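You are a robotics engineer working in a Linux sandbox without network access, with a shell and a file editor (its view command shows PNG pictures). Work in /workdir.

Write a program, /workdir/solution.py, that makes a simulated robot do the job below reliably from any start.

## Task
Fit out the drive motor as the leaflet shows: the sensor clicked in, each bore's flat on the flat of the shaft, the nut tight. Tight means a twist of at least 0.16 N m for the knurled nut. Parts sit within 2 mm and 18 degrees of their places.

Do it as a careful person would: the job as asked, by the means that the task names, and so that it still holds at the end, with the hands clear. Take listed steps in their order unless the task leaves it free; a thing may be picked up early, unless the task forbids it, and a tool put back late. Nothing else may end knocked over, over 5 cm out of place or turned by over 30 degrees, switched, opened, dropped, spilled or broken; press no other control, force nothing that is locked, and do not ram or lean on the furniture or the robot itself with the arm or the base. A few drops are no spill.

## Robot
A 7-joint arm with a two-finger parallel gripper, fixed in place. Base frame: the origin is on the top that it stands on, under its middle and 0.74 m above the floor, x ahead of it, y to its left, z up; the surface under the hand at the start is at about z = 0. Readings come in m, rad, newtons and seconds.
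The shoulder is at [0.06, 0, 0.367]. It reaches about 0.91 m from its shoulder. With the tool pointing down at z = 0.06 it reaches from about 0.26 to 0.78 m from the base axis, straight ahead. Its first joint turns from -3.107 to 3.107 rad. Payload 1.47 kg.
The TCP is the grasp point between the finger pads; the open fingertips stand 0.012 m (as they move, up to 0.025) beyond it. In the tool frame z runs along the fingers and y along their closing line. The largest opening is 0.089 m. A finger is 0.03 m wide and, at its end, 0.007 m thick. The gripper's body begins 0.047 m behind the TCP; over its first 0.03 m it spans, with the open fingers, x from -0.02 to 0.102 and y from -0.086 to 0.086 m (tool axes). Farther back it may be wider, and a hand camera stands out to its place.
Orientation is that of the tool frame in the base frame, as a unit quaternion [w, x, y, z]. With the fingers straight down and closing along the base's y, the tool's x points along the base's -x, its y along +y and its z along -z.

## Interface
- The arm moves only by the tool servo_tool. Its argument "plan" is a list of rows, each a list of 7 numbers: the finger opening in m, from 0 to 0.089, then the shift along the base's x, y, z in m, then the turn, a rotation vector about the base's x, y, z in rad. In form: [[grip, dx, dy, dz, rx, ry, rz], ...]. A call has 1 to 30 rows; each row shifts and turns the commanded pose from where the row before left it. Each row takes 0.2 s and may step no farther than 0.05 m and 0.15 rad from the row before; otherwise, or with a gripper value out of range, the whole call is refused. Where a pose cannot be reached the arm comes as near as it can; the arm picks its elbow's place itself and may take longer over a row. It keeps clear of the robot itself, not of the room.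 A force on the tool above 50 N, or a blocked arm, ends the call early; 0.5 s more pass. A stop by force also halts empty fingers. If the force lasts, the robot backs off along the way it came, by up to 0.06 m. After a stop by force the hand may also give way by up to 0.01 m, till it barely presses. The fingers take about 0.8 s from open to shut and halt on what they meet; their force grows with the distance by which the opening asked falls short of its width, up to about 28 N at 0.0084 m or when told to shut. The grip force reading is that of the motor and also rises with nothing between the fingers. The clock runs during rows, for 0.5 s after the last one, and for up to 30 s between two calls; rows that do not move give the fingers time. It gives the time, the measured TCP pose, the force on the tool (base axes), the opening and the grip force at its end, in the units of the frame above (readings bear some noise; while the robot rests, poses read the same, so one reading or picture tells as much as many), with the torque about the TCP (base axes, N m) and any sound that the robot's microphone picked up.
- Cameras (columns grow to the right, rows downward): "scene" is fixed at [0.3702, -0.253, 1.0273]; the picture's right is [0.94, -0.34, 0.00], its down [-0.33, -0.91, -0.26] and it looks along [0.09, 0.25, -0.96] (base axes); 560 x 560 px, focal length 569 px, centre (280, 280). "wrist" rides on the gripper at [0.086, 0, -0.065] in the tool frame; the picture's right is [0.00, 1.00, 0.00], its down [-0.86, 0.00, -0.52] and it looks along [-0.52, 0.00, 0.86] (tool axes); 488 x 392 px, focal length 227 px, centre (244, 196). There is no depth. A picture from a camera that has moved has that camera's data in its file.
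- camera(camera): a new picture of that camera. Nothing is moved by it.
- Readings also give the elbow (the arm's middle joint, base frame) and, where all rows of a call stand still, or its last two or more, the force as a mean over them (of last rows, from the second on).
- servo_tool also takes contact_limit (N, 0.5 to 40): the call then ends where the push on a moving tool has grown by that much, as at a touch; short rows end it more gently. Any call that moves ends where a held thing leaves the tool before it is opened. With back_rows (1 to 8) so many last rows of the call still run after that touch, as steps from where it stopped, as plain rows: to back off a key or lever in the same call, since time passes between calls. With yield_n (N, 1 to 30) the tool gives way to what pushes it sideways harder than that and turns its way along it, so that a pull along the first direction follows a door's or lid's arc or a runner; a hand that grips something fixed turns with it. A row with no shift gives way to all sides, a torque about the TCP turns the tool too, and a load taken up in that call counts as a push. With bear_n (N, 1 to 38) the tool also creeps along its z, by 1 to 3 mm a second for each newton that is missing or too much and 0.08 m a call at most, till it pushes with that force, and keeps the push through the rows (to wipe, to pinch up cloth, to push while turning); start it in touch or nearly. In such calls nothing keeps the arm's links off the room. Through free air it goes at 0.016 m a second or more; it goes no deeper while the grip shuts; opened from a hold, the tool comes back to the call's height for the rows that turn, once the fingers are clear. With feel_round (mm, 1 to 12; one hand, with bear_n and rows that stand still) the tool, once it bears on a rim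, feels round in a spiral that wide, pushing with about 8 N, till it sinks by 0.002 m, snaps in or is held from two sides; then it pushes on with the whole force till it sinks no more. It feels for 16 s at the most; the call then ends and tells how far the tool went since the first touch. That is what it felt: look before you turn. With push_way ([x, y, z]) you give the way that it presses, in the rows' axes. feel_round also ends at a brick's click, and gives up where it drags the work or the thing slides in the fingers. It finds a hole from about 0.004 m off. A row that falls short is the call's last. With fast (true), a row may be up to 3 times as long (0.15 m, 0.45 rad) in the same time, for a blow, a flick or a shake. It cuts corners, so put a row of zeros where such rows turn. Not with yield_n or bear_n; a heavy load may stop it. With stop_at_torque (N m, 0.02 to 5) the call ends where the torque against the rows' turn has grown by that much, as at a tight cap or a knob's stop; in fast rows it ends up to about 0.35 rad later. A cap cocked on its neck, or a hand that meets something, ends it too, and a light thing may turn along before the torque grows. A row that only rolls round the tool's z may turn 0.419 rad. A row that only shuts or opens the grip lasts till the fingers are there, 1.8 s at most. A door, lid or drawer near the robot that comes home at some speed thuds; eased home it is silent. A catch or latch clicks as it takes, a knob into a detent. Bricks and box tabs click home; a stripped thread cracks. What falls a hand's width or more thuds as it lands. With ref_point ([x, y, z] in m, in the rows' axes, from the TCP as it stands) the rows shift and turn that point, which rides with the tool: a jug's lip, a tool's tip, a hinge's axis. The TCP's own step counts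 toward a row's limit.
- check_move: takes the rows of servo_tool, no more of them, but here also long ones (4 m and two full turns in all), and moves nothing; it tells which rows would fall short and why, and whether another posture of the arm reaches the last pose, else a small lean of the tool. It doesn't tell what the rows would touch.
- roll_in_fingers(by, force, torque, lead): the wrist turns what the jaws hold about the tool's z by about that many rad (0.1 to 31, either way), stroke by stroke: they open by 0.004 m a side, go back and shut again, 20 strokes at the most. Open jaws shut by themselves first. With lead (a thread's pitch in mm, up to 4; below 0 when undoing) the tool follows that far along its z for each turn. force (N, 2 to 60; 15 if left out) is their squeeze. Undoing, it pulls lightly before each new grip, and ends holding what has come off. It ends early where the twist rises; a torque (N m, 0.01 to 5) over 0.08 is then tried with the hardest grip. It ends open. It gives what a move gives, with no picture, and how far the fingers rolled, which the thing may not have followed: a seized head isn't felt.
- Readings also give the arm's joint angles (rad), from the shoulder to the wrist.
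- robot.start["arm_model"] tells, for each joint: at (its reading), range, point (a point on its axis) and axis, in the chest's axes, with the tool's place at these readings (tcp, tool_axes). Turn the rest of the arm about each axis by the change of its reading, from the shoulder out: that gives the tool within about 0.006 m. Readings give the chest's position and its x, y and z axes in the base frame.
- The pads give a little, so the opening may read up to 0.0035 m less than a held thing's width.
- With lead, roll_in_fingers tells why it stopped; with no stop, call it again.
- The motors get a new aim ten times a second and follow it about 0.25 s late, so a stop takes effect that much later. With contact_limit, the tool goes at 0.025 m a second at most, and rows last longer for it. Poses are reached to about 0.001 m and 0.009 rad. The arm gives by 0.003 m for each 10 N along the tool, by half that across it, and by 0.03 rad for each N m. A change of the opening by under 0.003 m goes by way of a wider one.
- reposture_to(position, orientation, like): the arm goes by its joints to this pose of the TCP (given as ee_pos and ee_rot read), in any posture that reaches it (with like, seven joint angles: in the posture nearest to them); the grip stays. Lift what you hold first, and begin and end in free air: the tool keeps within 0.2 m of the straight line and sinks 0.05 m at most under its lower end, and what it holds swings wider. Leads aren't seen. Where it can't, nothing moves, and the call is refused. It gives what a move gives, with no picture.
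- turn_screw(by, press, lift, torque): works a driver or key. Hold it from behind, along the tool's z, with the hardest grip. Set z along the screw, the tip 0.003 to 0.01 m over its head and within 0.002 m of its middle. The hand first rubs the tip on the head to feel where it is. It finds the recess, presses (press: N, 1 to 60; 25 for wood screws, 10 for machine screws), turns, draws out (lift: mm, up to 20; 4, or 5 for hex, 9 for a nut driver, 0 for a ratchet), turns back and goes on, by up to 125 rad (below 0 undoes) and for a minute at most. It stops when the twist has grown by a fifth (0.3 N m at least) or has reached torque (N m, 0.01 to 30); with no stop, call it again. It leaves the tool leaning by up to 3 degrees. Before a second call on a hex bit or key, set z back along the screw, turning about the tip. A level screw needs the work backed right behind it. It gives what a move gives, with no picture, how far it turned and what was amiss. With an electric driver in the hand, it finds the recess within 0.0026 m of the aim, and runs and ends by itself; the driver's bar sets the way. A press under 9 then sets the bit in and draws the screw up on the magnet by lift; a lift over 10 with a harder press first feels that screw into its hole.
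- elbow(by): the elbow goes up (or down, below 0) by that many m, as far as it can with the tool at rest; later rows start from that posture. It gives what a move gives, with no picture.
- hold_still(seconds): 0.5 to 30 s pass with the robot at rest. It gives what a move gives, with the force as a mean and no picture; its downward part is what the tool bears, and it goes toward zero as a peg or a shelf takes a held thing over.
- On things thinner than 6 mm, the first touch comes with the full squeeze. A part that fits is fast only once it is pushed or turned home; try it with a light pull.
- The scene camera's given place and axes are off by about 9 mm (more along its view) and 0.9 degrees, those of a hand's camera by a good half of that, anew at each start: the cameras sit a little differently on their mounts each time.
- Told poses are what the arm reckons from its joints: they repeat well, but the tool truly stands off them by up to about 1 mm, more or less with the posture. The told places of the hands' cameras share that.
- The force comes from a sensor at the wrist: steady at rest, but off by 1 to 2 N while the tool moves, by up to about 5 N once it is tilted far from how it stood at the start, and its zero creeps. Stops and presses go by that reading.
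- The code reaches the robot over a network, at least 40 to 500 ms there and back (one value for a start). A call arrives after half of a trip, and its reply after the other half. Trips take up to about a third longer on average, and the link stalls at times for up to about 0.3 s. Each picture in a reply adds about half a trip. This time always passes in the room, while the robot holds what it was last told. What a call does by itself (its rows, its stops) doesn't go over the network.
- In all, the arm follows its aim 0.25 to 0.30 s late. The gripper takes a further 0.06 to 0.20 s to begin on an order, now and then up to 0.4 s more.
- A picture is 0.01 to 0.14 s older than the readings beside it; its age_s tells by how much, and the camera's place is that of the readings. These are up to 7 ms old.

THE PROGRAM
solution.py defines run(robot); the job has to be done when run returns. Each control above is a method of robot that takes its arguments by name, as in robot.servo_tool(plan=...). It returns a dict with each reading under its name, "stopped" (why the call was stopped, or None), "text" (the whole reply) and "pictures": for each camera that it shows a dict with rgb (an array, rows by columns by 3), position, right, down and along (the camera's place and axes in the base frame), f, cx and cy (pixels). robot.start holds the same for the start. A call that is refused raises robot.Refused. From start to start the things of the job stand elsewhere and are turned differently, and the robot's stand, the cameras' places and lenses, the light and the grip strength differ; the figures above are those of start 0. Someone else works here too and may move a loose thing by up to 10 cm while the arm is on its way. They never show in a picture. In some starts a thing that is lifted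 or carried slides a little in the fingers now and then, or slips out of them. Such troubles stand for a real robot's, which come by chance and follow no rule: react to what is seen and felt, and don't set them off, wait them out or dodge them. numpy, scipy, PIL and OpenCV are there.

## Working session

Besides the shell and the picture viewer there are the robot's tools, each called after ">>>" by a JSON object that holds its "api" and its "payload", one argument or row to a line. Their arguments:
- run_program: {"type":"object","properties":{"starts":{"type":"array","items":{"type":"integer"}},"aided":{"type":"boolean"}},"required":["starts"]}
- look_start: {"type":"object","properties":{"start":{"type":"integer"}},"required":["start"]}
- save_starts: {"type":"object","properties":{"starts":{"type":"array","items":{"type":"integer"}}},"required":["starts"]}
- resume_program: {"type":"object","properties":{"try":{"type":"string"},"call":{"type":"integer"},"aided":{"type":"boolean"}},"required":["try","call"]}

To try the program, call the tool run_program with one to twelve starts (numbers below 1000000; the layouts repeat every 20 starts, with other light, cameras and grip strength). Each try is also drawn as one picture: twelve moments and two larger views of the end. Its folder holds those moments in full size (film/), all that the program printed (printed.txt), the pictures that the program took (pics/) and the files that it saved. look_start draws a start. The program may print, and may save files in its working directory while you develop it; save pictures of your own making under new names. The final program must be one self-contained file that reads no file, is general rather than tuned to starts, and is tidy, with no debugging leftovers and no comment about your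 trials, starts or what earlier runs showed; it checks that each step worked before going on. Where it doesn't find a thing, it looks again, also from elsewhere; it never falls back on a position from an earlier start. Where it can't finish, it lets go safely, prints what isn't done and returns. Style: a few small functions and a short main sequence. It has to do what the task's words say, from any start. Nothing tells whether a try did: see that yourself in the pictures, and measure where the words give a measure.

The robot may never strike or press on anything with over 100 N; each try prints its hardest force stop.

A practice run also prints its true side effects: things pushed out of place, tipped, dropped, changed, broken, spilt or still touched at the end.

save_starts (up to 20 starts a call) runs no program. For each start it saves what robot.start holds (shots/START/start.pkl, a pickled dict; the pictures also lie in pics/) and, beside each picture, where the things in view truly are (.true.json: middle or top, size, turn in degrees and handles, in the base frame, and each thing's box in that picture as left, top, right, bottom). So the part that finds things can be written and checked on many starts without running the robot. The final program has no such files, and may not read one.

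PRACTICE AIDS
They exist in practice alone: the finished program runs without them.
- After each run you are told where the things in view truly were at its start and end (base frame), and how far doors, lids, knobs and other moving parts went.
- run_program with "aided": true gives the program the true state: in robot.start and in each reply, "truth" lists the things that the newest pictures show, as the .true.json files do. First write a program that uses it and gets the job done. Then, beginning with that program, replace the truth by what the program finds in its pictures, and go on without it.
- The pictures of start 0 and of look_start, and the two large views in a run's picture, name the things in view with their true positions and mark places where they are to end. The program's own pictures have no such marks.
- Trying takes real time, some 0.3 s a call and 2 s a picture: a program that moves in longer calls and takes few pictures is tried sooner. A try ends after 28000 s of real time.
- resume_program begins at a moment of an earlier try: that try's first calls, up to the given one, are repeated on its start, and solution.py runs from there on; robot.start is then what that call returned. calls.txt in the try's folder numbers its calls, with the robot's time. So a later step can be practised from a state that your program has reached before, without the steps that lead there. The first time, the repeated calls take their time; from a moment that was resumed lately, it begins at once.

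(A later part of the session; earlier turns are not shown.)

```bash
cd /workdir; cat dev/p4_room.py; cat dev/dbg.py; cat dev/lib.py dev/elb.py dev/events.py dev/cl.sh
```

```text
STAND = np.array([0.0, 0.043, 0.0, 0.0])
STAND_HALF, STAND_FOOT, STAND_UNDER, STAND_Z = (0.137, 0.174), (0.1, 0.19), 0.075, 0.102
REACH = 0.215, 0.70
SLOPE = 1.4
HOVER, DRAG = 0.05, 0.09
LEANS = 0.0, 0.1, -0.1, 0.2, -0.2, 0.3, -0.3, -0.4, 0.5, 0.7, 0.9, 1.05


def disc_gap(points, place, radius, top):
    return np.maximum(apart(points, place) - radius, points[..., 2] - top)


def box_gap(points, pose, half, top):
    local = (points - pose[:3]) @ rot(UP * pose[3])
    return np.maximum((abs(local[..., :2]) - half).max(-1), points[..., 2] - top)


def best_places(places, scores, least, count=2):
    """The places of the highest peaks."""
    peaks = (scores == maximum_filter(scores, 21)) & (scores > least)
    return list(places[peaks][np.argsort(-scores[peaks])[:count]])


class Room:
    """The motor and what stands round it: small things as discs, bulky ones such as the leaflet as slopes."""

    def __init__(self, motor):
        self.motor, self.things, self.changes, self.blocked, self.nut_inverted = motor, [], [], [], False
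        self.floor, self.depth, self.bare_at_first = grid(motor, 0.7, 0.005), None, None
        socket, terminals = placed(np.array([[SOCKET_X, 0, 0], [0, 0.043, 0]]), motor)
        self.stack = [(motor, FACE_R + 0.002, FACE_Z), (motor, 0.006, STUD_Z), (socket, 0.013, 0.108), (terminals, 0.028, 0.05)]
        self.decks = [(FACE_R, FACE_Z)]

    def add(self, part):
        """Note a part that now sits on the shaft."""
        self.stack.append((self.motor, part.rim, part.seat + part.height))
        self.decks.append((part.rim, part.seat + part.deck))

    def grounded(self, places):
        """The places, each at the height of what it would rest on."""
        z = (PLATE_Z + 0.001) * (box_gap(places, self.motor, PLATE_HALF, np.inf) < 0)
        for radius, deck in self.decks:
            z = np.where(apart(places, self.motor) < radius, deck, z)
        return places * [1, 1, 0] + UP * z[..., None]

    def survey(self, hand):
        """Look outward all round from above the motor, and note where bare table has since been covered."""
        hand.wait_over(self.motor)
        views = hand.look_round(self.motor, [0.36] * 6, back=0.1)
        self.things = [thing for view in views for thing in spot_things(view)]
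        known = [box_gap(self.floor, self.motor, PLATE_HALF, 1) < 0.01, box_gap(self.floor, STAND, STAND_HALF, 1) < 0.03]
        bare = np.any([view.bare(self.floor) for view in views] + known, 0)
        depth = distance_to(bare, 0.005)
        self.depth = np.where(depth > 0.05, depth, 0.05 - distance_to(depth > 0.05, 0.005))
        if self.bare_at_first is None:
            self.bare_at_first = bare
        covered = self.bare_at_first & ~bare & (apart(self.floor, SHOULDER) < 0.8) & (apart(self.floor, self.motor) < 0.55)
        self.changes = best_places(self.floor, cv2.GaussianBlur(covered.astype(np.float32), (0, 0), 2), 0.3)

    def forget(self, place):
        self.things = [thing for thing in self.things if apart(thing.place, place) > 0.015]

    def sightings(self, part):
        """The places of all things seen, those most like a part first."""
        places = []
        for thing in sorted(self.things, key=lambda thing: -thing.likeness[part]):
            if all(apart(thing.place, place) > 0.012 for place in places):
                places.append(thing.place)
        return places

    def likeness(self, part, place):
        return max(thing.likeness[part] for thing in self.things if apart(thing.place, place) <= 0.012)

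    def unclaimed(self, part, places):
        """The places that are left when each later part is given the thing that suits it."""
        parts, seen = PARTS[PARTS.index(part):], self.sightings(part)
        likeness = np.array([[self.likeness(other, place) for place in seen] for other in parts])
        pairs = zip(*linear_sum_assignment(-np.log(likeness + 0.005)))
        taken = [seen[j] for i, j in pairs if i > 0 and likeness[i, j] > 0.02]
        return [self.grounded(place) for place in places if all(apart(place, other) > 0.012 for other in taken)]

    def guesses(self, part):
        """Where things like this part were seen, likeliest first."""
        places = self.unclaimed(part, [place for place in self.sightings(part) if self.likeness(part, place) > 0.005])
        log('   guess', *places[:3])  # dbg
        heights = (WASHER_STAND, 0.0) if part is WASHER else (0.0,)
        return [np.maximum(place, [-np.inf, -np.inf, z]) for place in places[:3] for z in heights]

    def comb(self, hand, part, centre):
        """Look closely round a place for a part that the survey missed; the likeliest places first."""
        hand.wait_over(centre)
        views = hand.look_round(centre, [TRAVEL_Z] * 4)
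        places = self.grounded(grid(centre, 0.13, 0.001))
        signs = np.sort([signs_of(view, part, places) for view in views], 0)[-2:].mean(0)
        for place in [self.motor, self.stack[2][0]] + [thing.place for thing in self.things]:
            signs[apart(places, place) < 0.016] = 0
        log('   comb', centre[:2], *best_places(places, signs, 0.6), signs.max().round(2))  # dbg
        return best_places(places, signs, 0.6)

    def gap(self, points, target, under=True):
        """How far each point is from all that rises round the target; under allows the stand's overhang."""
        cells = np.clip(np.round((points - self.floor[0, 0]) / 0.005).astype(int), 0, len(self.floor) - 1)
        depth = self.depth[cells[..., 0], cells[..., 1]]
        discs = self.stack + [(thing.place, thing.radius, 0.024) for thing in self.things if apart(thing.place, target) > 0.018]
        gaps = [np.maximum(-depth, (points[..., 2] - SLOPE * depth) / np.hypot(1, SLOPE)),
                np.maximum(box_gap(points, STAND, STAND_HALF, STAND_Z), STAND_UNDER * under - points[..., 2] - (not under)),
                box_gap(points, STAND, STAND_FOOT, STAND_Z)]
        gaps += [box_gap(points, self.motor, PLATE_HALF, PLATE_Z + 0.004)] * int(target[2] < PLATE_Z)
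        return np.min(gaps + [disc_gap(points, *disc) for disc in discs if disc[2] > target[2] + 0.004], 0)

    def free_places(self, near):
        """Open spots near the motor and in easy reach, the best first."""
        nowhere = SHOULDER * [1, 1, 0]
        room = np.minimum(self.gap(self.floor, nowhere), 0.07) + np.minimum(self.gap(self.floor + UP * 0.09, nowhere), 0.12)
        easy = (abs(apart(self.floor, SHOULDER) - 0.46) < 0.15) & (apart(self.floor, self.motor) < 0.3)
        return best_places(self.floor, easy * (room - 0.1 * apart(self.floor, near)), 0.02, 6)


def hand_points(opening):
    """Points on the hand's outside in the tool frame: fingers, links, body, the box on it, camera and wrist."""
    half = opening / 2
    boxes = [((-0.015, 0.015), (half, half + 0.009), (0.0, TIP)), ((-0.015, 0.015), (half, half + 0.016), (-0.02, 0.007)),
             ((-0.018, 0.018), (half, half + 0.054), (-0.07, -0.047, -0.025)), ((-0.038, 0.038), (0, 0.056), (-0.12, -0.07)),
             ((-0.058, -0.03), (0, 0.028), (-0.11, -0.07)), ((0.02, 0.106), (0, 0.018), (-0.1, -0.047)),
             ((-0.045, 0.045), (0, 0.056), (-0.3, -0.23, -0.17))]
    points = np.vstack([np.stack(np.meshgrid(np.linspace(*x, 6), np.linspace(*y, 4), z), -1).reshape(-1, 3)
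                        for x, y, z in boxes])
    return np.vstack([points, points * [1, -1, 1]])


def hand_depth(opening, lean):
    """How far the hand reaches down under the TCP."""
    return -(hand_points(opening) @ tool_axes(0.0, lean)[2]).min()


# direct: the part can go onto the motor in this grip; turn_to: the lean at which to put it down to turn it over.
Grasp = namedtuple("Grasp", "position yaw lean width direct turn_to")


def clearest(room, target, options):
    """Of pairs of a grasp and its cost, the grasp in reach that does best for cost and room, or None."""
    best, least = None, np.inf
    for grasp, cost in sorted(options, key=lambda option: option[1]):
        axes = tool_axes(grasp.yaw, grasp.lean)
        wrist = grasp.position - 0.27 * axes[:, 2]
        stud = (room.motor[:3] + UP * STUD_Z - grasp.position) @ axes
        reached = REACH[0] < apart(wrist, SHOULDER) < REACH[1] and abs(wrap(bearing(wrist) - grasp.yaw)) < MAX_ROLL
        if cost > least or not reached or (abs(stud[0]) < 0.026 and abs(stud[1]) < 0.09 and stud[2] < -PALM):
            continue
        points = grasp.position + hand_points(grasp.width + SPARE) @ axes.T
        gap = min(room.gap(points, target).min(), room.gap(points - HOVER * axes[:, 2], target, under=False).min())
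        if grasp.lean == FLIP[1]:
            gap = min(gap, room.gap(points - DRAG * heading(grasp.yaw), target).min())
        cost += max(0.015 - gap, 0) + (gap < 0.002) + sum(
            apart(grasp.position, old.position) < 0.02 and abs(wrap(grasp.yaw - old.yaw)) < 0.5 for old in room.blocked)
        if gap > -0.004 and cost < least:
            best, least = grasp, cost
            best_gap = gap  # dbg
    log('   plan', best and (best.position, np.round(best[1:4], 3), *map(bool, best[4:]), round(float(best_gap), 4)))  # dbg
    return best


def finger_place(part, pose, yaw, lean):
    """Where the TCP goes so that the fingers reach well down the part but keep off the ground."""
    axes, slope = tool_axes(yaw, lean), abs(np.sin(lean)) + 1e-9
    foot = max(pose[2] + part.tip, pose[2] * (abs(pose[2] - WASHER_STAND) > 0.001) + 0.001)
    from_corner = min(0.015, 0.4 * (pose[2] + part.height - foot) / slope)
    return (np.r_[pose[:2], foot + from_corner * slope]
            + np.sign(lean) * (0.015 - from_corner) * axes[:, 0] - TIP * axes[:, 2])


def plan_grasp(room, part, pose, near_yaw, loyalty):
    """The clearest way to take a part, or None; loyalty is the cost of turning away from near_yaw."""
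    options = []
    for lean in {*LEANS, *part.turn[:1]}:
        for turn in np.arange(4) * np.pi / 2 if part.half else near_yaw - pose[3] + np.arange(48) * np.pi / 24:
            yaw, across = pose[3] + turn, bool(part.half) and abs(np.sin(turn)) > 0.5
            width = 2 * (part.half[not across] if part.half else part.hub)
            roll_there = abs(wrap(bearing(room.motor) - room.motor[3] - turn)) * part.keyed
            direct = not part.turn and not across and abs(lean) <= part.lean and roll_there < MAX_ROLL
            turn_to = part.turn[1] if part.turn[:1] == (lean,) and not across else None
            cost = (0.04 * (not direct and not turn_to) + 0.04 * abs(lean) + loyalty * min(abs(wrap(yaw - near_yaw)), 0.5)
                    + 0.002 * max(abs(wrap(bearing(pose) - yaw)), roll_there, 1.5))
            options.append((Grasp(finger_place(part, pose, yaw, lean), yaw, lean, width, direct, turn_to), cost))
    return clearest(room, pose, options)


def plan_set_down(room, grasp, near):
    """The clearest way to put down on open table what is held in a grasp, or None."""
    lean, options = grasp.turn_to or grasp.lean, []
    for rank, place in enumerate(room.free_places(near)):
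        for roll in np.linspace(-2.6, 2.6, 27):
            yaw = bearing(place) - roll
            position = place * [1, 1, 0] - TIP * tool_axes(yaw, lean)[:, 2] * [1, 1, 0] + UP * hand_depth(grasp.width, lean)
            cost = 0.005 * abs(abs(roll) - 1.7 if lean > 0.45 else wrap(yaw - grasp.yaw)) + 0.003 * rank
            options.append((grasp._replace(position=position, yaw=yaw, lean=lean), cost))
    return clearest(room, SHOULDER * [1, 1, 0], options)


import pickle, sys, os
np.set_printoptions(precision=4, suppress=True, linewidth=200)
_LOG=open("log.txt","w")
def log(*a): print(*a,file=_LOG,flush=True)
_N=[0]
def _look(self, camera="wrist"):
    r=self.robot.camera(camera=camera); picture=r["pictures"][camera]; _N[0]+=1
    self.truth={t['name']:t for t in r.get('truth',[]) if 'tilt' in t}
    self.seen=getattr(self,'seen',{}); self.seen.update({k:(t['centre'],t['tilt'],_N[0]) for k,t in self.truth.items()})
    tag=sys._getframe(1).f_code.co_name.strip('<>_')
    if tag=='look_round': tag=sys._getframe(2).f_code.co_name
    pickle.dump(dict(pic=picture,mount=self.mount,truth=self.truth,tag=tag,read={k:v for k,v in self.reply.items() if k not in('pictures','text','truth')},yaw=self.yaw,lean=self.lean,part=getattr(self,'part',None)),open(f'd_{_N[0]:03d}_{camera}_{tag}.pkl','wb'))
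    return View(picture, self.mount if camera == "wrist" else np.zeros(6))
Hand.look=_look
def compare(hand, part, pose, quality):
    t=hand.truth.get(part.name)
    if t:
        c=np.array([*t['centre'][:2],t['foot_top_z'][0]]); R=rot(UP*hand.yaw)
        log(f'   #{_N[0]} seen-true(hand axes)',((pose[:3]-c)@R*1000).round(1),'yaw',round(float(np.degrees(wrap(pose[3]-np.radians(t['yaw'])))),1),'q',round(quality,2),'true in hand',((c-hand.position)@R*1000).round(1),round(float(np.degrees(wrap(np.radians(t['yaw'])-hand.yaw))),1),'tilt',t['tilt'],'askew'*bool(part.turn))
    else: log(f'   #{_N[0]} seen',pose,'q',round(quality,2),'askew'*bool(part.turn))
def say(hand, tag):
    r=hand.reply
    extra=[l[:200] for l in r['text'].split('\n') if not l.startswith(('clock','ee_','contact_f','ft_','grip_w','finger_f','joint','elbow','chest','mean force'))]
    log(f"   {tag}: t={r['clock']} p={r['ee_pos']} F={r['contact_force']} w={r['grip_width']} q={np.round(r['joint angles'],1).tolist()}",*extra)
MODE='@DROP@'
_done={}
def meddle(hand, room, part, grasp):
    """Practice only: put the part somewhere awkward once."""
    k=PARTS.index(part)
    if MODE=='0' or _done.get(k): return False
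    rng=np.random.default_rng(int(hand.reply['clock']*10)); kind=KINDS[0][k]
    if kind=='t' and grasp.turn_to: _done[k]=1
    if kind in '-t' or not grasp.direct: return False
    _done[k]=1
    h=hand.position[2]-(0.012 if part is WASHER else 0); a=rng.uniform(-np.pi,np.pi); lean=grasp.lean; b=bearing(room.motor)
    def drop(place,z,yaw,lean=lean):
        hand.travel(np.r_[place[:2],z],yaw,lean); hand.opening=hand.width+0.012; hand.send([],rest=3); hand.shift(-0.04*hand.axes[:,2]); hand.rise(0.3)
        log('   note PUT',kind,np.round(place[:2],3))
    if kind=='p':
        a=b+rng.uniform(-2.3,2.3); r=rng.uniform(0.045+part.rim,0.075+part.rim*0.7)
        far=room.motor[:3]+heading(np.array(a))*(r+0.008); drop(far,h+0.028,a,-0.4)
    elif kind=='f':
        a=room.motor[3]+rng.choice([-1.7,1.7,3.14]); drop(room.motor[:3]+heading(np.array(a))*0.027,0.225 if k>4 else 0.155+0.0,a if abs(wrap(a-b))<2.7 else a+0.9,0.0 if k>4 else -0.4)
    elif kind=='s':
        p=np.array([rng.uniform(0.118,0.14),rng.uniform(-0.11,0.15),0]); yaw=bearing(p)+np.sign(-p[1])*-2.6
        g=plan_grasp(room,part,np.r_[p,0],yaw,0.004)
        if g is None: log('   note no put'); return False
        z=tool_axes(g.yaw,g.lean)[:,2]; hand.travel(g.position-0.05*z+UP*0.012,g.yaw,g.lean); hand.shift(0.05*z); hand.opening=hand.width+0.012; hand.send([],rest=3); hand.shift(-0.06*z); log('   note PUT s',p[:2].round(3))
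    elif kind=='d':
        a=b+rng.uniform(-2.5,2.5); r=rng.uniform(0.0,0.11); drop(room.motor[:3]+heading(np.array(a))*r,h+CARRY_Z,b+rng.uniform(-1,1))
    hand.opening=0.0; hand.width=0.05
    hand.send([],rest=3)
    return True
KINDS=['']
if MODE!='0':
    def fit_out(hand,left):
        room=Room(find_motor(hand)); room.survey(hand)
        modes=MODE.split('_'); n=int(open('/tmp/mode_count').read()) if os.path.exists('/tmp/mode_count') else int(hand.reply['clock']*10)
        KINDS[0]=modes[n%len(modes)]; print('kinds',KINDS[0])
        for part in list(left):
            if KINDS[0][PARTS.index(part)]!='x' and mount_part(hand,room,part): left.remove(part)
    def tighten(hand):
        hand.note(hand.robot.roll_in_fingers(by=3, lead=1.25, torque=0.25)); print('nut taken'); raise SystemExit
    _recognise=recognise
    def recognise(view,part,guess):
        shape,pose,q=_recognise(view,part,guess); k=PARTS.index(part)
        return shape._replace(turn=FLIP if part in (DISC,FAN) else (-0.4,1.17) if part is FLYWHEEL else QUARTER_TURN) if KINDS[0][k]=='t' and not _done.get(k) else shape,pose,q
_note=Hand.note
_TR=open('track.txt','w')
def _n(self,reply):
    r=_note(self,reply); print(reply['clock'],*reply['ee_pos'],*reply['elbow'],file=_TR,flush=True)
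    if 'leant on' in reply['text'] or 'blocked' in str(reply.get('stopped')): log('   note ARM HIT',reply['ee_pos'],reply['elbow'])
    return r
Hand.note=_n
import sys,pickle,glob,numpy as np,cv2,re,time
sys.path.insert(0,'/workdir/dev')
from mont import *
np.set_printoptions(precision=4, suppress=True, linewidth=200)
SURVEYS=sorted(glob.glob('/workdir/runs/01[123]_start*'))
def load(f): return pickle.load(open(f,'rb'))
def motor_of(run):
    for l in open(run+'/log.txt' if glob.glob(run+'/log.txt') else run+'/printed.txt'):
        if l.startswith('motor ['):
            a=re.findall(r'\[([^\]]*)\]',l); return np.array(a[0].split(),float),np.array(a[1].split(),float)
def truth_of(run):
    T={}
    for f in sorted(glob.glob(run+'/d_*.pkl')): T.update(load(f)['truth'])
    return T
def build(names=('p1_vision','p3_parts','p2_hand','p4_room','p5_job')):
    import re
    src=''.join(open(f'/workdir/dev/{n}.py').read() for n in names)
    exec(re.sub(r'.*# dbg\n','',src),globals())
def true_pose(t): return np.array([*t['centre'][:2],t['foot_top_z'][0],np.radians(t['yaw'])])
def overlay(view,outline,centre,r=40,s=5,colour=(0,255,0)):
    u,v=view.project(np.asarray(centre)); im=np.ascontiguousarray(crop(view.picture['rgb'],u,v,r,s))
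    if outline is not None:
        for p in view.project(outline[:,0]): cv2.circle(im,(int(round((p[0]-u+r)*s)),int(round((p[1]-v+r)*s))),1,colour,-1)
    return im
import sys,numpy as np
for run in sys.argv[1:]:
    T=np.loadtxt(run+'/track.txt'); p=T[:,1:3]-[0.06,0]; e=T[:,4:6]-[0.06,0]; h=p/np.linalg.norm(p,axis=1)[:,None]
    b=(e*h).sum(1); k=b.argmin(); s=h[:,0]*e[:,1]-h[:,1]*e[:,0]
    print(run[5:],'back',b[k].round(2),'at r,z',np.linalg.norm(p[k]).round(2),T[k,3].round(2),'side',s.min().round(2),s.max().round(2),'x',T[:,4].min().round(2),'y',T[:,5].min().round(2),T[:,5].max().round(2))
import sys,re,os,numpy as np
def vec(s): return np.array(s.replace(',',' ').split(),float)
for run in sys.argv[1:]:
    f=run+'/log.txt' if os.path.exists(run+'/log.txt') else run+'/printed.txt'
    out=[];cur=None;g=None;last=None
    for l in open(f):
        m=re.match(r'(\w+ \w+) (\d+)$',l.strip())
        if m and not l.startswith(' '): cur=[m.group(1).split()[1]+m.group(2)];out.append(cur);g=None;continue
        if cur is None: continue
        m=re.search(r'\) \[([^\]]*)\] yaw (\S+) q (\S+) true in hand \[([^\]]*)\] (\S+) tilt (\d+)',l)
        if m:
            h=np.r_[vec(m.group(4)),float(m.group(5))];q=float(m.group(3))
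            if 'askew' in l and (not cur[-1].startswith('askew')): cur.append('askew'+m.group(6))
            if last=='gripped': g=h
            elif q==-1 and g is not None:
                d=h-g; d[3]=(d[3]+180)%360-180
                if np.linalg.norm(d[:3])>2.2 or abs(d[3])>3.5 or int(m.group(6))>2: cur.append(f'SLID{d.round(1)}t{m.group(6)}')
            elif 0<q<0.35 and not cur[-1].startswith('q'): cur.append(f'q{q}')
            if 0<q and 0 and abs((float(m.group(2))+90)%180-90)>6 and cur[0][:3] in('dis','fan','fly','pul','sen'): cur.append('yaw'+m.group(2))
            if q==0 and np.linalg.norm(vec(m.group(1)))>3: cur.append('OFF['+m.group(1)+']')
            last=None
        m=re.match(r'   ([a-z ]+)[ \d.]*: t=\S+ p=\[([^\]]*)\]',l)
        if m:
            last=k=m.group(1).strip();p=vec(m.group(2))
            if 'left the tool' in l: cur.append('LEFT'+str(p.round(2))+re.search(r'row \d+',l).group(0))
            elif k in('no grip','travel failed'): cur.append(k.upper()+f'@{p[2]:.3f}')
            elif k=='felt': cur.append('f' if 'sank' in l else 'F')
            elif k=='set down': cur.append('aside')
            elif k not in('gripped','carried','down','rolled','released','comb'): cur.append(k)
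        if l.startswith('   comb'): cur.append('comb')
        if l.startswith('   plan None'): cur.append('NOPLAN')
        if l.startswith('   note'): cur.append(l[8:].strip())
    print(run.split('/')[-1],' | '.join(' '.join(c) for c in out))
# usage: cl.sh RUN FROM TO
awk "/^$2/,/^${3:-zzzz}/" runs/$1/log.txt | sed 's/hardest press.*stops so far: [0-9]*//; s/ q=\[[^]]*\]//; s/array//g; s/seen-true(hand axes)/err/; s/the force on the tool changed by as much.*/touch/; s/  */ /g; s/true in hand/in/' | cut -c1-170
```

```bash
cd /workdir; cat dev/p1_vision.py; cat dev/p3_parts.py
```

```text
from collections import namedtuple
from functools import cached_property

import cv2
import numpy as np
from scipy.ndimage import maximum_filter
from scipy.optimize import least_squares, linear_sum_assignment
from scipy.spatial.transform import Rotation

UP = np.array([0.0, 0.0, 1.0])
SHOULDER = np.array([0.06, 0.0, 0.367])
PLATE_HALF, PLATE_Z = 0.070, 0.007
FACE_R, FACE_Z = 0.041, 0.085
SOCKET_X, SOCKET_HALF, SOCKET_Z = 0.031, (0.0082, 0.0102), 0.094
STUD_R, SHAFT_Z, STUD_Z = 0.0039, 0.172, 0.194
CELL = 0.002
MOUNT_SPREAD = np.array([0.008] * 3 + [0.004] * 3)


def rot(vector):
    return Rotation.from_rotvec(vector).as_matrix()


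def wrap(angle):
    return (angle + np.pi) % (2 * np.pi) - np.pi


def heading(angle):
    return np.stack([np.cos(angle), np.sin(angle), 0 * angle], -1)


def apart(place, other):
    return np.linalg.norm(place[..., :2] - other[:2], axis=-1)


def distance_to(mask, step):
    return step * cv2.distanceTransform((~mask).astype(np.uint8), cv2.DIST_L2, cv2.DIST_MASK_PRECISE)


def grid(centre, half, step, z=0.0):
    ticks = np.arange(-round(half / step), round(half / step) + 1) * step
    x, y = np.meshgrid(centre[0] + ticks, centre[1] + ticks, indexing="ij")
    return np.stack([x, y, np.full_like(x, z)], -1)


class View:
    """A picture and its camera; mount corrects the told camera pose (turn, shift)."""

    def __init__(self, picture, mount=np.zeros(6)):
        self.picture = picture
        self.rgb = np.asarray(picture["rgb"], np.float32)
        self.logs = np.log(self.rgb + 12)
        self.set_mount(mount)

    def set_mount(self, mount):
        told = np.array([self.picture[k] for k in ("right", "down", "along")], float).T
        self.axes = told @ rot(mount[:3])
        self.eye = np.asarray(self.picture["position"], float) + told @ mount[3:]

    @cached_property
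    def tone(self):
        """Each pixel's tones relative to the table near it, and as a fourth number whether it is table."""
        tone = tones(cv2.GaussianBlur(self.rgb, (0, 0), 0.7), table_colour(self)).astype(np.float32)
        weight = bare_table(tone, 0.06)
        table = cv2.GaussianBlur(tone * weight[..., None], (0, 0), 15)
        tone -= table / (cv2.GaussianBlur(weight, (0, 0), 15)[..., None] + 0.01)
        return np.dstack([tone, bare_table(tone, 0.085)])

    def bare(self, points):
        return self.read(self.project(points), self.tone)[..., 3] > 0.5

    def project(self, points):
        local = (points - self.eye) @ self.axes
        scale = self.picture["f"] / np.maximum(local[..., 2:], 1e-3)
        return local[..., :2] * scale + [self.picture["cx"] - 0.5, self.picture["cy"] - 0.5]

    def read(self, pixels, image=None):
        """Colours at the pixels; NaN outside the picture."""
        shape = pixels.shape[:-1]
        where = np.clip(pixels, -9, 9999).reshape(-1, shape[-1], 2).astype(np.float32)
        found = cv2.remap(self.rgb if image is None else image, where, None, cv2.INTER_CUBIC,
                          borderMode=cv2.BORDER_CONSTANT, borderValue=(np.nan,) * 4)
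        return found.reshape(*shape, -1)

    def colours(self, points):
        return self.read(self.project(points))

    def trace(self, outline):
        """Pixels of an outline and the unit normals to it."""
        pixels = self.project(outline)
        run = pixels[..., 1, :] - pixels[..., 0, :]
        run /= np.linalg.norm(run, axis=-1, keepdims=True) + 1e-12
        return pixels[..., 0, :], run[..., ::-1] * [1, -1]

    def contrast(self, outline):
        """How clearly the picture shows an edge at each point of an outline (0 to 1)."""
        pixels, normals = self.trace(outline)
        step = self.read(pixels + normals, self.logs) - self.read(pixels - normals, self.logs)
        return np.nan_to_num(np.tanh(np.linalg.norm(step, axis=-1) / 0.35))

    def edges(self, outline, reach):
        """The strongest edge within reach of each outline point: pixel, normal, whether there is one."""
        pixels, normals = self.trace(outline)
        ticks = np.arange(-reach - 1, reach + 1.1, 0.25)
        profile = self.read(pixels[:, None] + normals[:, None] * ticks[:, None])
        slope = np.nan_to_num(np.linalg.norm(profile[:, 6:] - profile[:, :-6], axis=-1))
        peak = slope.argmax(1)
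        inner, rows = np.clip(peak, 1, slope.shape[1] - 2), np.arange(len(peak))
        left, top, right = (slope[rows, inner + k] for k in (-1, 0, 1))
        offset = ticks[inner + 3] + 0.125 * (left - right) / np.minimum(left + right - 2 * top, -1e-3)
        found = (peak == inner) & (top > 4 + 0.08 * np.nan_to_num(profile).mean((1, 2)))
        return pixels + normals * offset[:, None], normals, found


def ring(radius, z, count=40):
    """An outline is an array of points, each paired with a close neighbour along the edge."""
    angles = np.linspace(0, 2 * np.pi, count, endpoint=False)[:, None] + [0, 1e-3]
    return radius * heading(angles) + UP * z


def line(start, end, count=8):
    shares = np.linspace(0.15, 0.85, count)[:, None, None] + np.array([[0], [1e-3]])
    return np.asarray(start) * (1 - shares) + np.asarray(end) * shares


def box_outline(centre_x, half, low, high, eye, lid=False):
    """The silhouette of an upright box; with lid, the near edges of its top too."""
    corners = np.array([[1, -1, 0], [1, 1, 0], [-1, 1, 0], [-1, -1, 0]]) * [*half, 0] + [centre_x, 0, 0]
    faces = [np.cross(corners[i] - corners[i - 1], UP) @ (eye - corners[i]) > 0 for i in range(4)]
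    lines = []
    for i, corner in enumerate(corners):
        for z in [low] + [high] * lid if faces[i] else [high]:
            lines.append(line(corners[i - 1] + UP * z, corner + UP * z))
        if faces[i] != faces[(i + 1) % 4]:
            lines.append(line(corner + UP * low, corner + UP * high))
    return np.vstack(lines)


def placed(outline, pose):
    """A pose is x, y, z and yaw."""
    return outline @ rot(UP * pose[3]).T + pose[:3]


def seen_from(view, pose):
    """The camera's place in a thing's own frame."""
    return (view.eye - pose[:3]) @ rot(UP * pose[3])


def snap(views, outlines, pose, spread, reaches, mount=None):
    """Fit a pose (and with mount, the camera's mount too) so that outlines lie on the pictures' edges.

    spread is the doubt in each number. Returns them fitted, and the share of points on an edge.
    """
    prior = values = np.r_[pose, [] if mount is None else mount]
    size = len(pose)

    def misses(values):
        if mount is not None:
            for view in views:
                view.set_mount(values[size:])
        return np.concatenate([((view.project(placed(outline[:, 0], values[:size])) - pixels) * normals).sum(1)[found]
                               for view, outline, (pixels, normals, found) in zip(views, outlines, edges)])

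    def cost(steps):
        return np.r_[np.arcsinh(misses(prior + steps * spread) / 0.3), steps]

    for reach in reaches:
        edges = [view.edges(placed(outline, values[:size]), reach) for view, outline in zip(views, outlines)]
        values = prior + spread * least_squares(cost, (values - prior) / spread, loss="soft_l1", f_scale=2).x
        good = (abs(misses(values)) < 0.7).sum()
    return values, good / sum(map(len, outlines))


def table_colour(view):
    """The colour of the tan top, the yellowest that fills much of a picture; it serves as white balance."""
    seen = cv2.blur(view.rgb, (5, 5))[::4, ::4].reshape(-1, 3) + 1
    seen = seen[seen[:, 1] >= 0.5 * np.percentile(seen[:, 1], 80)]
    paleness = np.log(seen[:, 2] / seen[:, :2].sum(1))
    warm = paleness < np.percentile(paleness, 20) + 0.1
    return np.median(seen[paleness <= np.median(paleness[warm])], 0)


def tones(colours, table):
    """Log brightness, blueness and redness, all relative to the table."""
    r, g, b = np.moveaxis(np.log((np.maximum(colours, 0) + 4) / (table + 4)), -1, 0)
    return np.stack([(r + g + b) / 3, b - (r + g) / 2, r - g], -1)


def bare_table(tone, most_blue):
    """1 on large patches of the table's tone, else 0."""
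    light, blue, red = np.moveaxis(tone, -1, 0)
    alike = (light > -0.9) & (blue > -0.28) & (blue < most_blue) & (abs(red) < 0.14)
    _, labels, stats, _ = cv2.connectedComponentsWithStats(alike.astype(np.uint8), connectivity=4)
    return (alike & (stats[labels, cv2.CC_STAT_AREA] > 2000)).astype(np.float32)


def spot_motor(view, centre=(0.3, 0.0), half=0.8):
    """Best place for a pale disc over a dark green plate, and how well it matches (0 to 1)."""
    table, step = table_colour(view), 0.004
    floor = grid(centre, half, step, PLATE_Z)
    light, blue, red = np.moveaxis(tones(view.colours(floor), table), -1, 0)
    green = (light < -0.3) & (blue > 0.1) & (red < -0.15)
    light, blue, red = np.moveaxis(tones(view.colours(floor + UP * (FACE_Z - PLATE_Z)), table), -1, 0)
    pale = (light > -0.25) & (blue > 0.13) & (abs(red + 0.09) < 0.07)
    radius = np.linalg.norm(grid([0, 0], 0.072, step), axis=-1)

    def share(mask, ring):
        return cv2.filter2D(mask.astype(np.float32), -1, ring.astype(np.float32) / ring.sum())

    score = share(green, (radius > 0.05) & (radius < 0.068)) * share(pale, radius < 0.038)
    best = np.unravel_index(score.argmax(), score.shape)
    return floor[best] * [1, 1, 0], float(score[best])


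def motor_outline(eye):
    side = np.arctan2(eye[1], eye[0]) + np.array([1, -1]) * np.arccos(STUD_R / np.hypot(*eye[:2]))
    stud = [line(p + UP * SHAFT_Z, p + UP * STUD_Z, 14) for p in STUD_R * heading(side)]
    plate = box_outline(0, (PLATE_HALF, PLATE_HALF), 0.001, PLATE_Z, eye)
    outline = np.vstack([plate[abs(plate[:, 0, 2] - plate[:, 1, 2]) < 1e-9], ring(FACE_R, FACE_Z, 48),
                         box_outline(SOCKET_X, SOCKET_HALF, FACE_Z, SOCKET_Z, eye)])
    for radius, levels in ((FACE_R + 0.002, np.arange(0.01, FACE_Z, 0.005)), (0.008, np.arange(0.1, STUD_Z, 0.005))):
        for z in levels:
            points = outline[:, 0]
            passing = points + (eye - points) * (z - points[:, 2:]) / (eye[2] - points[:, 2:])
            outline = outline[(points[:, 2] > z) | (np.hypot(passing[:, 0], passing[:, 1]) > radius)]
    return np.vstack([outline, *stud, ring(0.003, STUD_Z, 12)])


def fit_motor(views, guess):
    """Motor pose, camera mount and quality of fit, from views taken all round the shaft."""
    centres = []
    for view in views:
        shifts = grid(guess, 0.024, 0.001).reshape(-1, 3)
        centres.append(shifts[view.contrast(ring(FACE_R, FACE_Z) + shifts[:, None, None]).mean(1).argmax()])
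    marks = [view.project(centre + UP * FACE_Z) for view, centre in zip(views, centres)]

    def misses(values):
        for view in views:
            view.set_mount(values[2:])
        seen = [view.project(np.r_[values[:2], FACE_Z]) for view in views]
        return np.r_[np.ravel(seen) - np.ravel(marks), values[2:] / MOUNT_SPREAD]

    values = least_squares(misses, np.r_[np.mean(centres, 0)[:2], np.zeros(6)], loss="soft_l1", x_scale=0.001).x

    def support(yaw):
        pose = np.r_[values[:2], 0, yaw]
        rim = box_outline(SOCKET_X, np.subtract(SOCKET_HALF, 0.001), SOCKET_Z, SOCKET_Z, np.array([SOCKET_X, 0, 1]))
        return sum(view.contrast(placed(motor_outline(seen_from(view, pose)), pose)).mean()
                   - 0.3 * np.nanmean(view.read(view.project(placed(rim[:, 0], pose)), view.logs)) for view in views)

    pose = np.r_[values[:2], 0, max(np.radians(np.arange(0, 360, 2)), key=support)]
    outlines = [motor_outline(seen_from(view, pose)) for view in views]
    spread = np.r_[0.01, 0.01, 1e-4, 0.1, MOUNT_SPREAD]
    values, quality = snap(views, outlines, pose, spread, (4, 3, 2, 1.5), values[2:])
    return values[:4], values[4:], quality


# rim, deck: outer radius and its height; hub: gripped radius; tip: fingertips over the part's foot;
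# lean: most that the hand may lean while fitting it; entry, seat: height of its foot on the motor
# once lowered and at the end; tone: its look against the table; half: half length and width, if it
# is not round from above; turn: if it is not upright, the hand's leans from and to that turn it over.
Part = namedtuple("Part", "name rim deck hub height bore keyed tip lean entry seat tone half turn", defaults=((), ()))
SENSOR, SPACER, DISC, FAN, FLYWHEEL, PULLEY, WASHER, NUT = PARTS = (
    Part("speed sensor", 0.0095, 0.023, 0.008, 0.023, 0, False, 0.012, 0.0, 0.085, 0.085, (-0.54, -0.38, 0.86), (0.006, 0.008)),
    Part("shaft spacer", 0.0098, 0.010, 0.0098, 0.010, 0.006, False, 0.002, 0.1, 0.088, 0.088, (-0.05, 0.2, -0.08)),
    Part("magnet disc", 0.0211, 0.003, 0.0118, 0.013, 0.006, True, 0.0055, 0.1, 0.098, 0.098, (-0.54, 0.89, -0.41)),
    Part("cooling fan", 0.039, 0.002, 0.0118, 0.020, 0.006, True, 0.013, 0.1, 0.111, 0.111, (0.23, 0.2, -0.07)),
    Part("iron flywheel", 0.0435, 0.013, 0.0148, 0.024, 0.006, True, 0.0155, 0.1, 0.131, 0.131, (0.1, 0.26, -0.1)),
    Part("belt pulley", 0.0148, 0.020, 0.0148, 0.020, 0.006, True, 0.004, 0.1, 0.155, 0.155, (-0.1, -0.61, 0.11)),
    Part("thrust washer", 0.0128, 0.004, 0.0128, 0.004, 0.0041, False, -0.002, 0.3, 0.177, 0.175, (-1.2, 0.23, -0.11)),
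    Part("knurled nut", 0.0146, 0.014, 0.0146, 0.014, 0.0039, False, 0.002, 0.0, 0.186, 0.1795, (0.28, 0.23, -0.1)))
FLAT_Y, DOT_Z, WASHER_STAND = -0.0046, 0.015, 0.012
QUARTER_TURN, FLIP = (-0.4, 1.05), (-0.55, 1.1)
Thing = namedtuple("Thing", "place radius likeness")


def spot_things(view):
    """Small things that stand on bare table, each with its likeness (0 to 1) to every part."""
    floor = grid(view.eye, 0.56, CELL, 0.01)
    tone, bare = view.read(view.project(floor), view.tone)[..., :3], view.bare(floor)
    depth = distance_to(bare, CELL)
    smooth, things = cv2.GaussianBlur(depth, (0, 0), 1.5), []
    for i, j in np.argwhere((smooth == maximum_filter(smooth, 7)) & (depth > 0.004) & (depth < 0.06)):
        near = np.s_[max(i - 40, 0):i + 41, max(j - 40, 0):j + 41]
        away = apart(floor[near], floor[i, j])
        radius = depth[near][away < 1.5 * CELL].max()
        free = bare[near][(away > radius + 0.004) & (away < radius + 0.012)].mean()
        colour = np.median(tone[near][away < 0.9 * radius], 0)
        misfits = [np.r_[(colour - part.tone) / [0.35, 0.1, 0.1] / (1 + abs(np.array(part.tone))),
                         (radius - part.rim - 0.0005) / 0.0025, (1 - free) / 0.25] for part in PARTS]
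        likeness = np.exp(-0.5 * (np.array(misfits) ** 2).sum(1))
        if likeness.max() > 0.01 and np.isfinite(tone[near][away < radius + 0.004]).all():
            things.append(Thing(floor[i, j] * [1, 1, 0], radius, dict(zip(PARTS, likeness))))
    return things


def signs_of(view, part, places):
    """How much a picture speaks for the part (0 to 1) at each place of a grid, on any ground."""
    if part is SENSOR:
        red = view.read(view.project(places + UP * 0.008), view.tone)[..., 2] > 0.5
        return cv2.GaussianBlur(red.astype(np.float32), (0, 0), 4)
    outline = part_outline(part, view.eye)[::2]
    return np.array([view.contrast(outline + row[:, None, None]).mean(1) for row in places])


def part_outline(part, eye):
    if not part.bore:
        return box_outline(0, part.half, 0, part.height, eye, lid=True)
    if part.half:
        near = np.copysign(part.half[0], eye[0])
        ends = np.vstack([ring(part.hub, near, 32), ring(part.bore, near, 16), ring(part.hub, -near, 32)[3:14]])
        return np.roll(ends, 1, -1) + UP * part.hub
    bore = ring(part.bore, part.height, 32)
    if part.keyed:
        bore[..., 1] = np.maximum(bore[..., 1], FLAT_Y)
    rim = [ring(part.rim, part.deck, 32)] if part.rim > part.hub else []
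    return np.vstack([ring(part.hub, part.height, 32), bore, *rim])


def find_flat(view, part, pose):
    """The yaw at which the paint mark and the bore's flat show best, and how clear that mark is."""
    yaws = np.radians(np.arange(360))

    def logs(xs, ys):
        spots = np.array([[x, y, part.height] for x in xs for y in ys])
        points = np.array([placed(spots, np.r_[pose[:3], yaw]) for yaw in yaws])
        return view.read(view.project(points), view.logs).mean(1)

    along = (-0.007, -0.008, -0.009, -0.010)
    mark, left, right = (logs(xs, along) for xs in ((-0.0006, 0, 0.0006), (-0.003,), (0.003,)))
    ridge = np.sqrt(np.maximum(((mark - left) * (mark - right)).sum(1), 0))
    flat = logs((-0.002, -0.001, 0.001, 0.002), (-0.0051,)).mean(1)
    best = np.nan_to_num(ridge + 0.5 * flat).argmax()
    return yaws[best], ridge[best]


def level(reach):
    """A search over a level surface: the shifts to try, and the doubt in each number of a pose."""
    return grid([0, 0], reach, 0.0007).reshape(-1, 3), np.array([0.003, 0.003, 1e-6, 1e-4])


def plumb(low, high, play=1e-6):
    """The same for a search up and down."""
    return np.arange(low, high, 0.0005)[:, None] * UP, np.array([play, play, 0.003, 1e-4])


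def fit_part(view, part, guess, search, turns=(0.0,)):
    """A part's pose (foot and yaw) near a guess, and the quality of the fit (0 to 1)."""
    shifts, spread = search
    poses = [guess + [0, 0, 0, turn] for turn in turns]
    scores = [view.contrast(placed(part_outline(part, seen_from(view, pose)), pose) + shifts[:, None, None]).mean(1)
              for pose in poses]
    turn, shift = np.unravel_index(np.argmax(scores), np.shape(scores))
    pose, spread = poses[turn] + np.r_[shifts[shift], 0], spread + [0, 0, 0, 0.2 * (len(turns) > 1)]
    for reaches in ((2,), (1.5, 1.5)):
        pose, quality = snap([view], [part_outline(part, seen_from(view, pose))], pose, spread, reaches)
    return pose, quality


def has_colour(view, part, pose):
    top = placed(ring((part.bore + part.hub) / 2, part.height)[:, 0], pose)
    return (abs(np.median(tones(view.colours(top), table_colour(view)), 0) - part.tone) < [1.0, 0.42, 0.42]).all()


def fallen_shapes(part):
    """The shapes that a part may have after a fall: hub down, or on its side."""
    if part in (DISC, FAN):
        return [part._replace(hub=part.rim, keyed=False, tip=0.002, turn=FLIP)]
    if part in (FLYWHEEL, WASHER):
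        return []
    sizes = [part.half, part.half[::-1]] if part is SENSOR else [(part.hub, part.hub)]
    return [part._replace(half=(part.height / 2, y), height=2 * z, keyed=False, tip=0.001, turn=QUARTER_TURN)
            for y, z in sizes]


def upside_down(view, part, pose):
    """Whether the sensor's dot is at its low end, or the pulley's paint mark is missing."""
    if part is SENSOR:
        x = np.copysign(part.half[0], seen_from(view, pose)[0])
        high, low = view.colours(placed(np.array([[x, 0, DOT_Z], [x, 0, part.height - DOT_Z]]), pose))[:, 0]
        return low < 0.65 * high
    return part is PULLEY and find_flat(view, part, pose)[1] < 0.2


def recognise(views, part, guess):
    """The shape of a part as it rests near a guess, and its pose and quality of fit in the last view."""
    def fit(shape, reach):
        turns = np.arange(-1.5, 1.6, 0.1) if shape.half else (0.0,)
        pose, quality = fit_part(views[-1], shape, guess, level(reach), turns)
        for _ in range(2 * shape.keyed):
            pose[3] = find_flat(views[-1], shape, pose)[0]
            pose, quality = fit_part(views[-1], shape, pose, level(0.001))
        return shape, pose, quality

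    def support(found):
        shape, pose, quality = found
        return quality - 0.1 * bool(shape.turn) + sum(fit_part(v, shape, pose, level(0.003))[1] for v in views[:-1])

    fits = [fit(part, 0.014)]
    if fits[0][2] < 0.7:
        fits += [fit(shape, 0.022) for shape in (part, *fallen_shapes(part))]
    shape, pose, quality = max(fits, key=support)
    return shape._replace(turn=QUARTER_TURN) if upside_down(views[-1], shape, pose) else shape, pose, quality
```

```bash
cd /workdir; sh dev/cl.sh 039_start74 "thrust washer 0" "zzz" | head -70; tail -30 runs/039_start74/printed.txt; ls runs/039_start74 | head -5; python3 dev/elb.py runs/039_*
```

```text
thrust washer 0
 plan (([0.2312, 0.1617, 0.035 ]), ([-0.661, 0. , 0.026]), True, False, 0.0298)
 #55 err [ 0. 1. -0.] yaw -15.4 q 0.56 in [ -1. -2.2 -73.1] -52.1 tilt 0 
 plan (([0.2306, 0.1608, 0.035 ]), ([-0.661, 0. , 0.026]), True, False, 0.0293)
 gripped: t=345.8 p=[0.2307, 0.1609, 0.0359] F=[0.1, -0.6, 0.0] w=0.0256 
 #56 err [ 0.1 1. -0. ] yaw -14.4 q 0.86 in [ 0.2 0.3 -23.9] -53.1 tilt 0 
 carried: t=348.1 p=[0.232, 0.1615, 0.1556] F=[0.3, 0.7, 0.0] w=0.0 stopped in row 1: the held thing left the tool; the commanded pose is now the measured one
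 #57 err [174.9 68.8 174.2] yaw -84.1 q 0.3 in [-174.8 -70.6 -234.2] -65.9 tilt 0 
 #57 err [171.8 68.8 175.8] yaw -84.1 q 0.38 in [-174.8 -70.6 -234.2] -65.9 tilt 0 
 #58 err [171.7 -76.5 174. ] yaw -84.1 q 0.28 in [-171.1 76. -234.7] -111.5 tilt 0 
 #58 err [170.9 -76.9 177.7] yaw -84.1 q 0.31 in [-171.1 76. -234.7] -111.5 tilt 0 
 #59 err [ 72.6 173. 174. ] yaw -84.1 q 0.33 in [ -71.9 -173.1 -234.4] -20.1 tilt 0 
 #59 err [ 73.2 173.1 179.9] yaw -84.1 q 0.33 in [ -71.9 -173.1 -234.4] -20.1 tilt 0 
thrust washer 1
 plan (([0.2306, 0.1608, 0.035 ]), ([-0.041, 0. , 0.026]), True, False, 0.0346)
 #60 err [-11.4 -33.5 12. ] yaw 3.7 q 0.36 in [ 20.8 35.1 -85.5] -3.4 tilt 0 
 plan (([0.2401, 0.1621, 0.035 ]), ([-0.041, 0. , 0.026]), True, False, 0.044)
 no grip: t=380.1 p=[0.2402, 0.1595, 0.034] F=[2.7, -6.1, 0.5] w=0.014 
 note ([0.253, 0.195, 0.002], 0, 67) [([0.2556, 0.1954, 0. ])]
 guess [0.2542 0.1975 0. ] [0.2299 0.163 0. ]
 plan (([0.2542, 0.1975, 0.035 ]), ([0.889, 0. , 0.026]), True, False, 0.0155)
 #68 err [ 8.6 -0.8 12. ] yaw -153.1 q 0.44 in [ -3.4 -0.9 -85.1] -56.9 tilt 0 
 plan (([0.2591, 0.2012, 0.035 ]), ([0.889, 0. , 0.026]), True, False, 0.0214)
 no grip: t=423.8 p=[0.2593, 0.202, 0.0345] F=[0.4, 0.2, -0.6] w=0.0 
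 plan (([0.2542, 0.1975, 0.026 ]), ([0.891, 0. , 0.026]), True, False, 0.0155)
 #70 err [ 0.8 -0.8 0. ] yaw 57.0 q 0.55 in [ -2.4 -0. -76.3] -57.2 tilt 0 
 plan (([0.2541, 0.1952, 0.026 ]), ([0.891, 0. , 0.026]), True, False, 0.0148)
 gripped: t=440.3 p=[0.2534, 0.1949, 0.0257] F=[0.3, -0.2, 0.2] w=0.0256 
 #71 err [ 0.4 -1. 0. ] yaw 57.0 q 0.84 in [ -0.2 0.4 -25.7] -57.2 tilt 0 
 carried: t=445.1 p=[0.2798, 0.3816, 0.2405] F=[0.8, -0.1, -0.3] w=0.0256 
 #72 err [ 0.6 -0.4 -0.4] yaw 56.6 q -1 in [ -0.4 -0.5 -25.5] -56.7 tilt 0 
 #72 err [ 0.6 -0.4 -0.5] yaw 56.6 q 0.72 in [ -0.4 -0.5 -25.5] -56.7 tilt 0 
 off goal [ 0.1255 0.8839 -0.4733] -0.14857242741046267
 down 0.2030: t=448.8 p=[0.2802, 0.3803, 0.201] F=[0.5, 0.4, -0.3] w=0.0256 
 released: t=451.9 p=[0.2802, 0.3803, 0.2011] F=[0.3, 0.5, -0.1] w=0.0396 
 #74 err [ 0.6 -0.5 0.3] yaw -94.1 q 0.67 in [ -0.4 0.3 -59.4] -56.3 tilt 0 
 guess [0.3307 0.5235 0. ] [0.2299 0.163 0. ]
knurled nut 0
 plan (([0.3307, 0.5235, 0.027 ]), ([1.1 , 0. , 0.029]), True, False, 0.041)
 #75 err [ 0.1 -0.3 0. ] yaw -42.0 q 0.83 in [ -2.4 -1.5 -76.5] 42.1 tilt 0 
 plan (([0.3314, 0.521 , 0.027 ]), ([1.1 , 0. , 0.029]), True, False, 0.0402)
 gripped: t=465.4 p=[0.3315, 0.5213, 0.0275] F=[0.2, 0.0, 0.1] w=0.03 
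 #76 err [ 0.9 -0.3 0. ] yaw -42.0 q 0.61 in [ -1.4 -0.1 -27.5] 42.0 tilt 0 
 carried: t=469.5 p=[0.2796, 0.3815, 0.2425] F=[0.3, 0.2, -1.0] w=0.0295 
 #77 err [ 0.5 -0.7 -0. ] yaw -38.7 q -1 in [ -0.7 0.3 -27.5] 38.7 tilt 0 
 #77 err [ 0.5 -0.7 0.1] yaw -38.7 q 0.64 in [ -0.7 0.3 -27.5] 38.7 tilt 0 
 off goal [-0.7002 0.6424 0.087 ] 0.36319917318454165
 down 0.2134: t=473.2 p=[0.2805, 0.381, 0.2148] F=[1.1, 0.6, 0.1] w=0.0295 stopped in row 9: touch
 rolled: t=537.6 p=[0.2797, 0.3801, 0.2094] F=[0.3, 0.2, -0.6] w=0.0448 fingers rolled: 18.326 strokes: 7
 rolled: t=598.9 p=[0.2799, 0.3802, 0.2055] F=[0.4, 0.6, -0.1] w=0.0448 fingers rolled: 15.708 strokes: 6
 rolled: t=631.6 p=[0.2796, 0.3798, 0.2043] F=[0.3, 0.3, -0.8] w=0.0448 fingers rolled: 3.194 strokes: 4 stopped: the twist at the wrist rose to the torque asked for
 released: t=635.0 p=[0.2796, 0.3798, 0.2043] F=[0.1, -0.2, -0.4] w=0.0428 
 #79 err [ 1.1 -0.5 0.7] yaw 171.9 q 0.59 in [ 0.9 -0.6 -55.1] 31.4 tilt 0 
All parts are on and the nut is tight.
calls.txt
d_001_scene_find_motor.pkl
d_002_wrist_find_motor.pkl
d_003_wrist_find_motor.pkl
d_004_wrist_find_motor.pkl
039_start114 back -0.09 at r,z 0.23 0.15 side -0.08 0.19 x -0.08 y -0.11 0.29
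039_start116 back -0.1 at r,z 0.33 0.36 side -0.07 0.23 x -0.1 y -0.19 0.22
039_start122 back -0.11 at r,z 0.16 0.16 side -0.07 0.11 x -0.05 y -0.17 0.11
039_start123 back -0.13 at r,z 0.17 0.15 side -0.16 0.09 x -0.09 y -0.24 0.12
039_start125 back -0.08 at r,z 0.3 0.23 side -0.1 0.09 x 0.01 y -0.1 0.22
039_start134 back -0.09 at r,z 0.23 0.15 side -0.17 0.06 x -0.05 y -0.16 0.26
039_start74 back -0.09 at r,z 0.23 0.15 side -0.18 0.13 x -0.07 y -0.17 0.29
039_start94 back -0.1 at r,z 0.23 0.15 side -0.11 0.19 x -0.08 y -0.13 0.29
```

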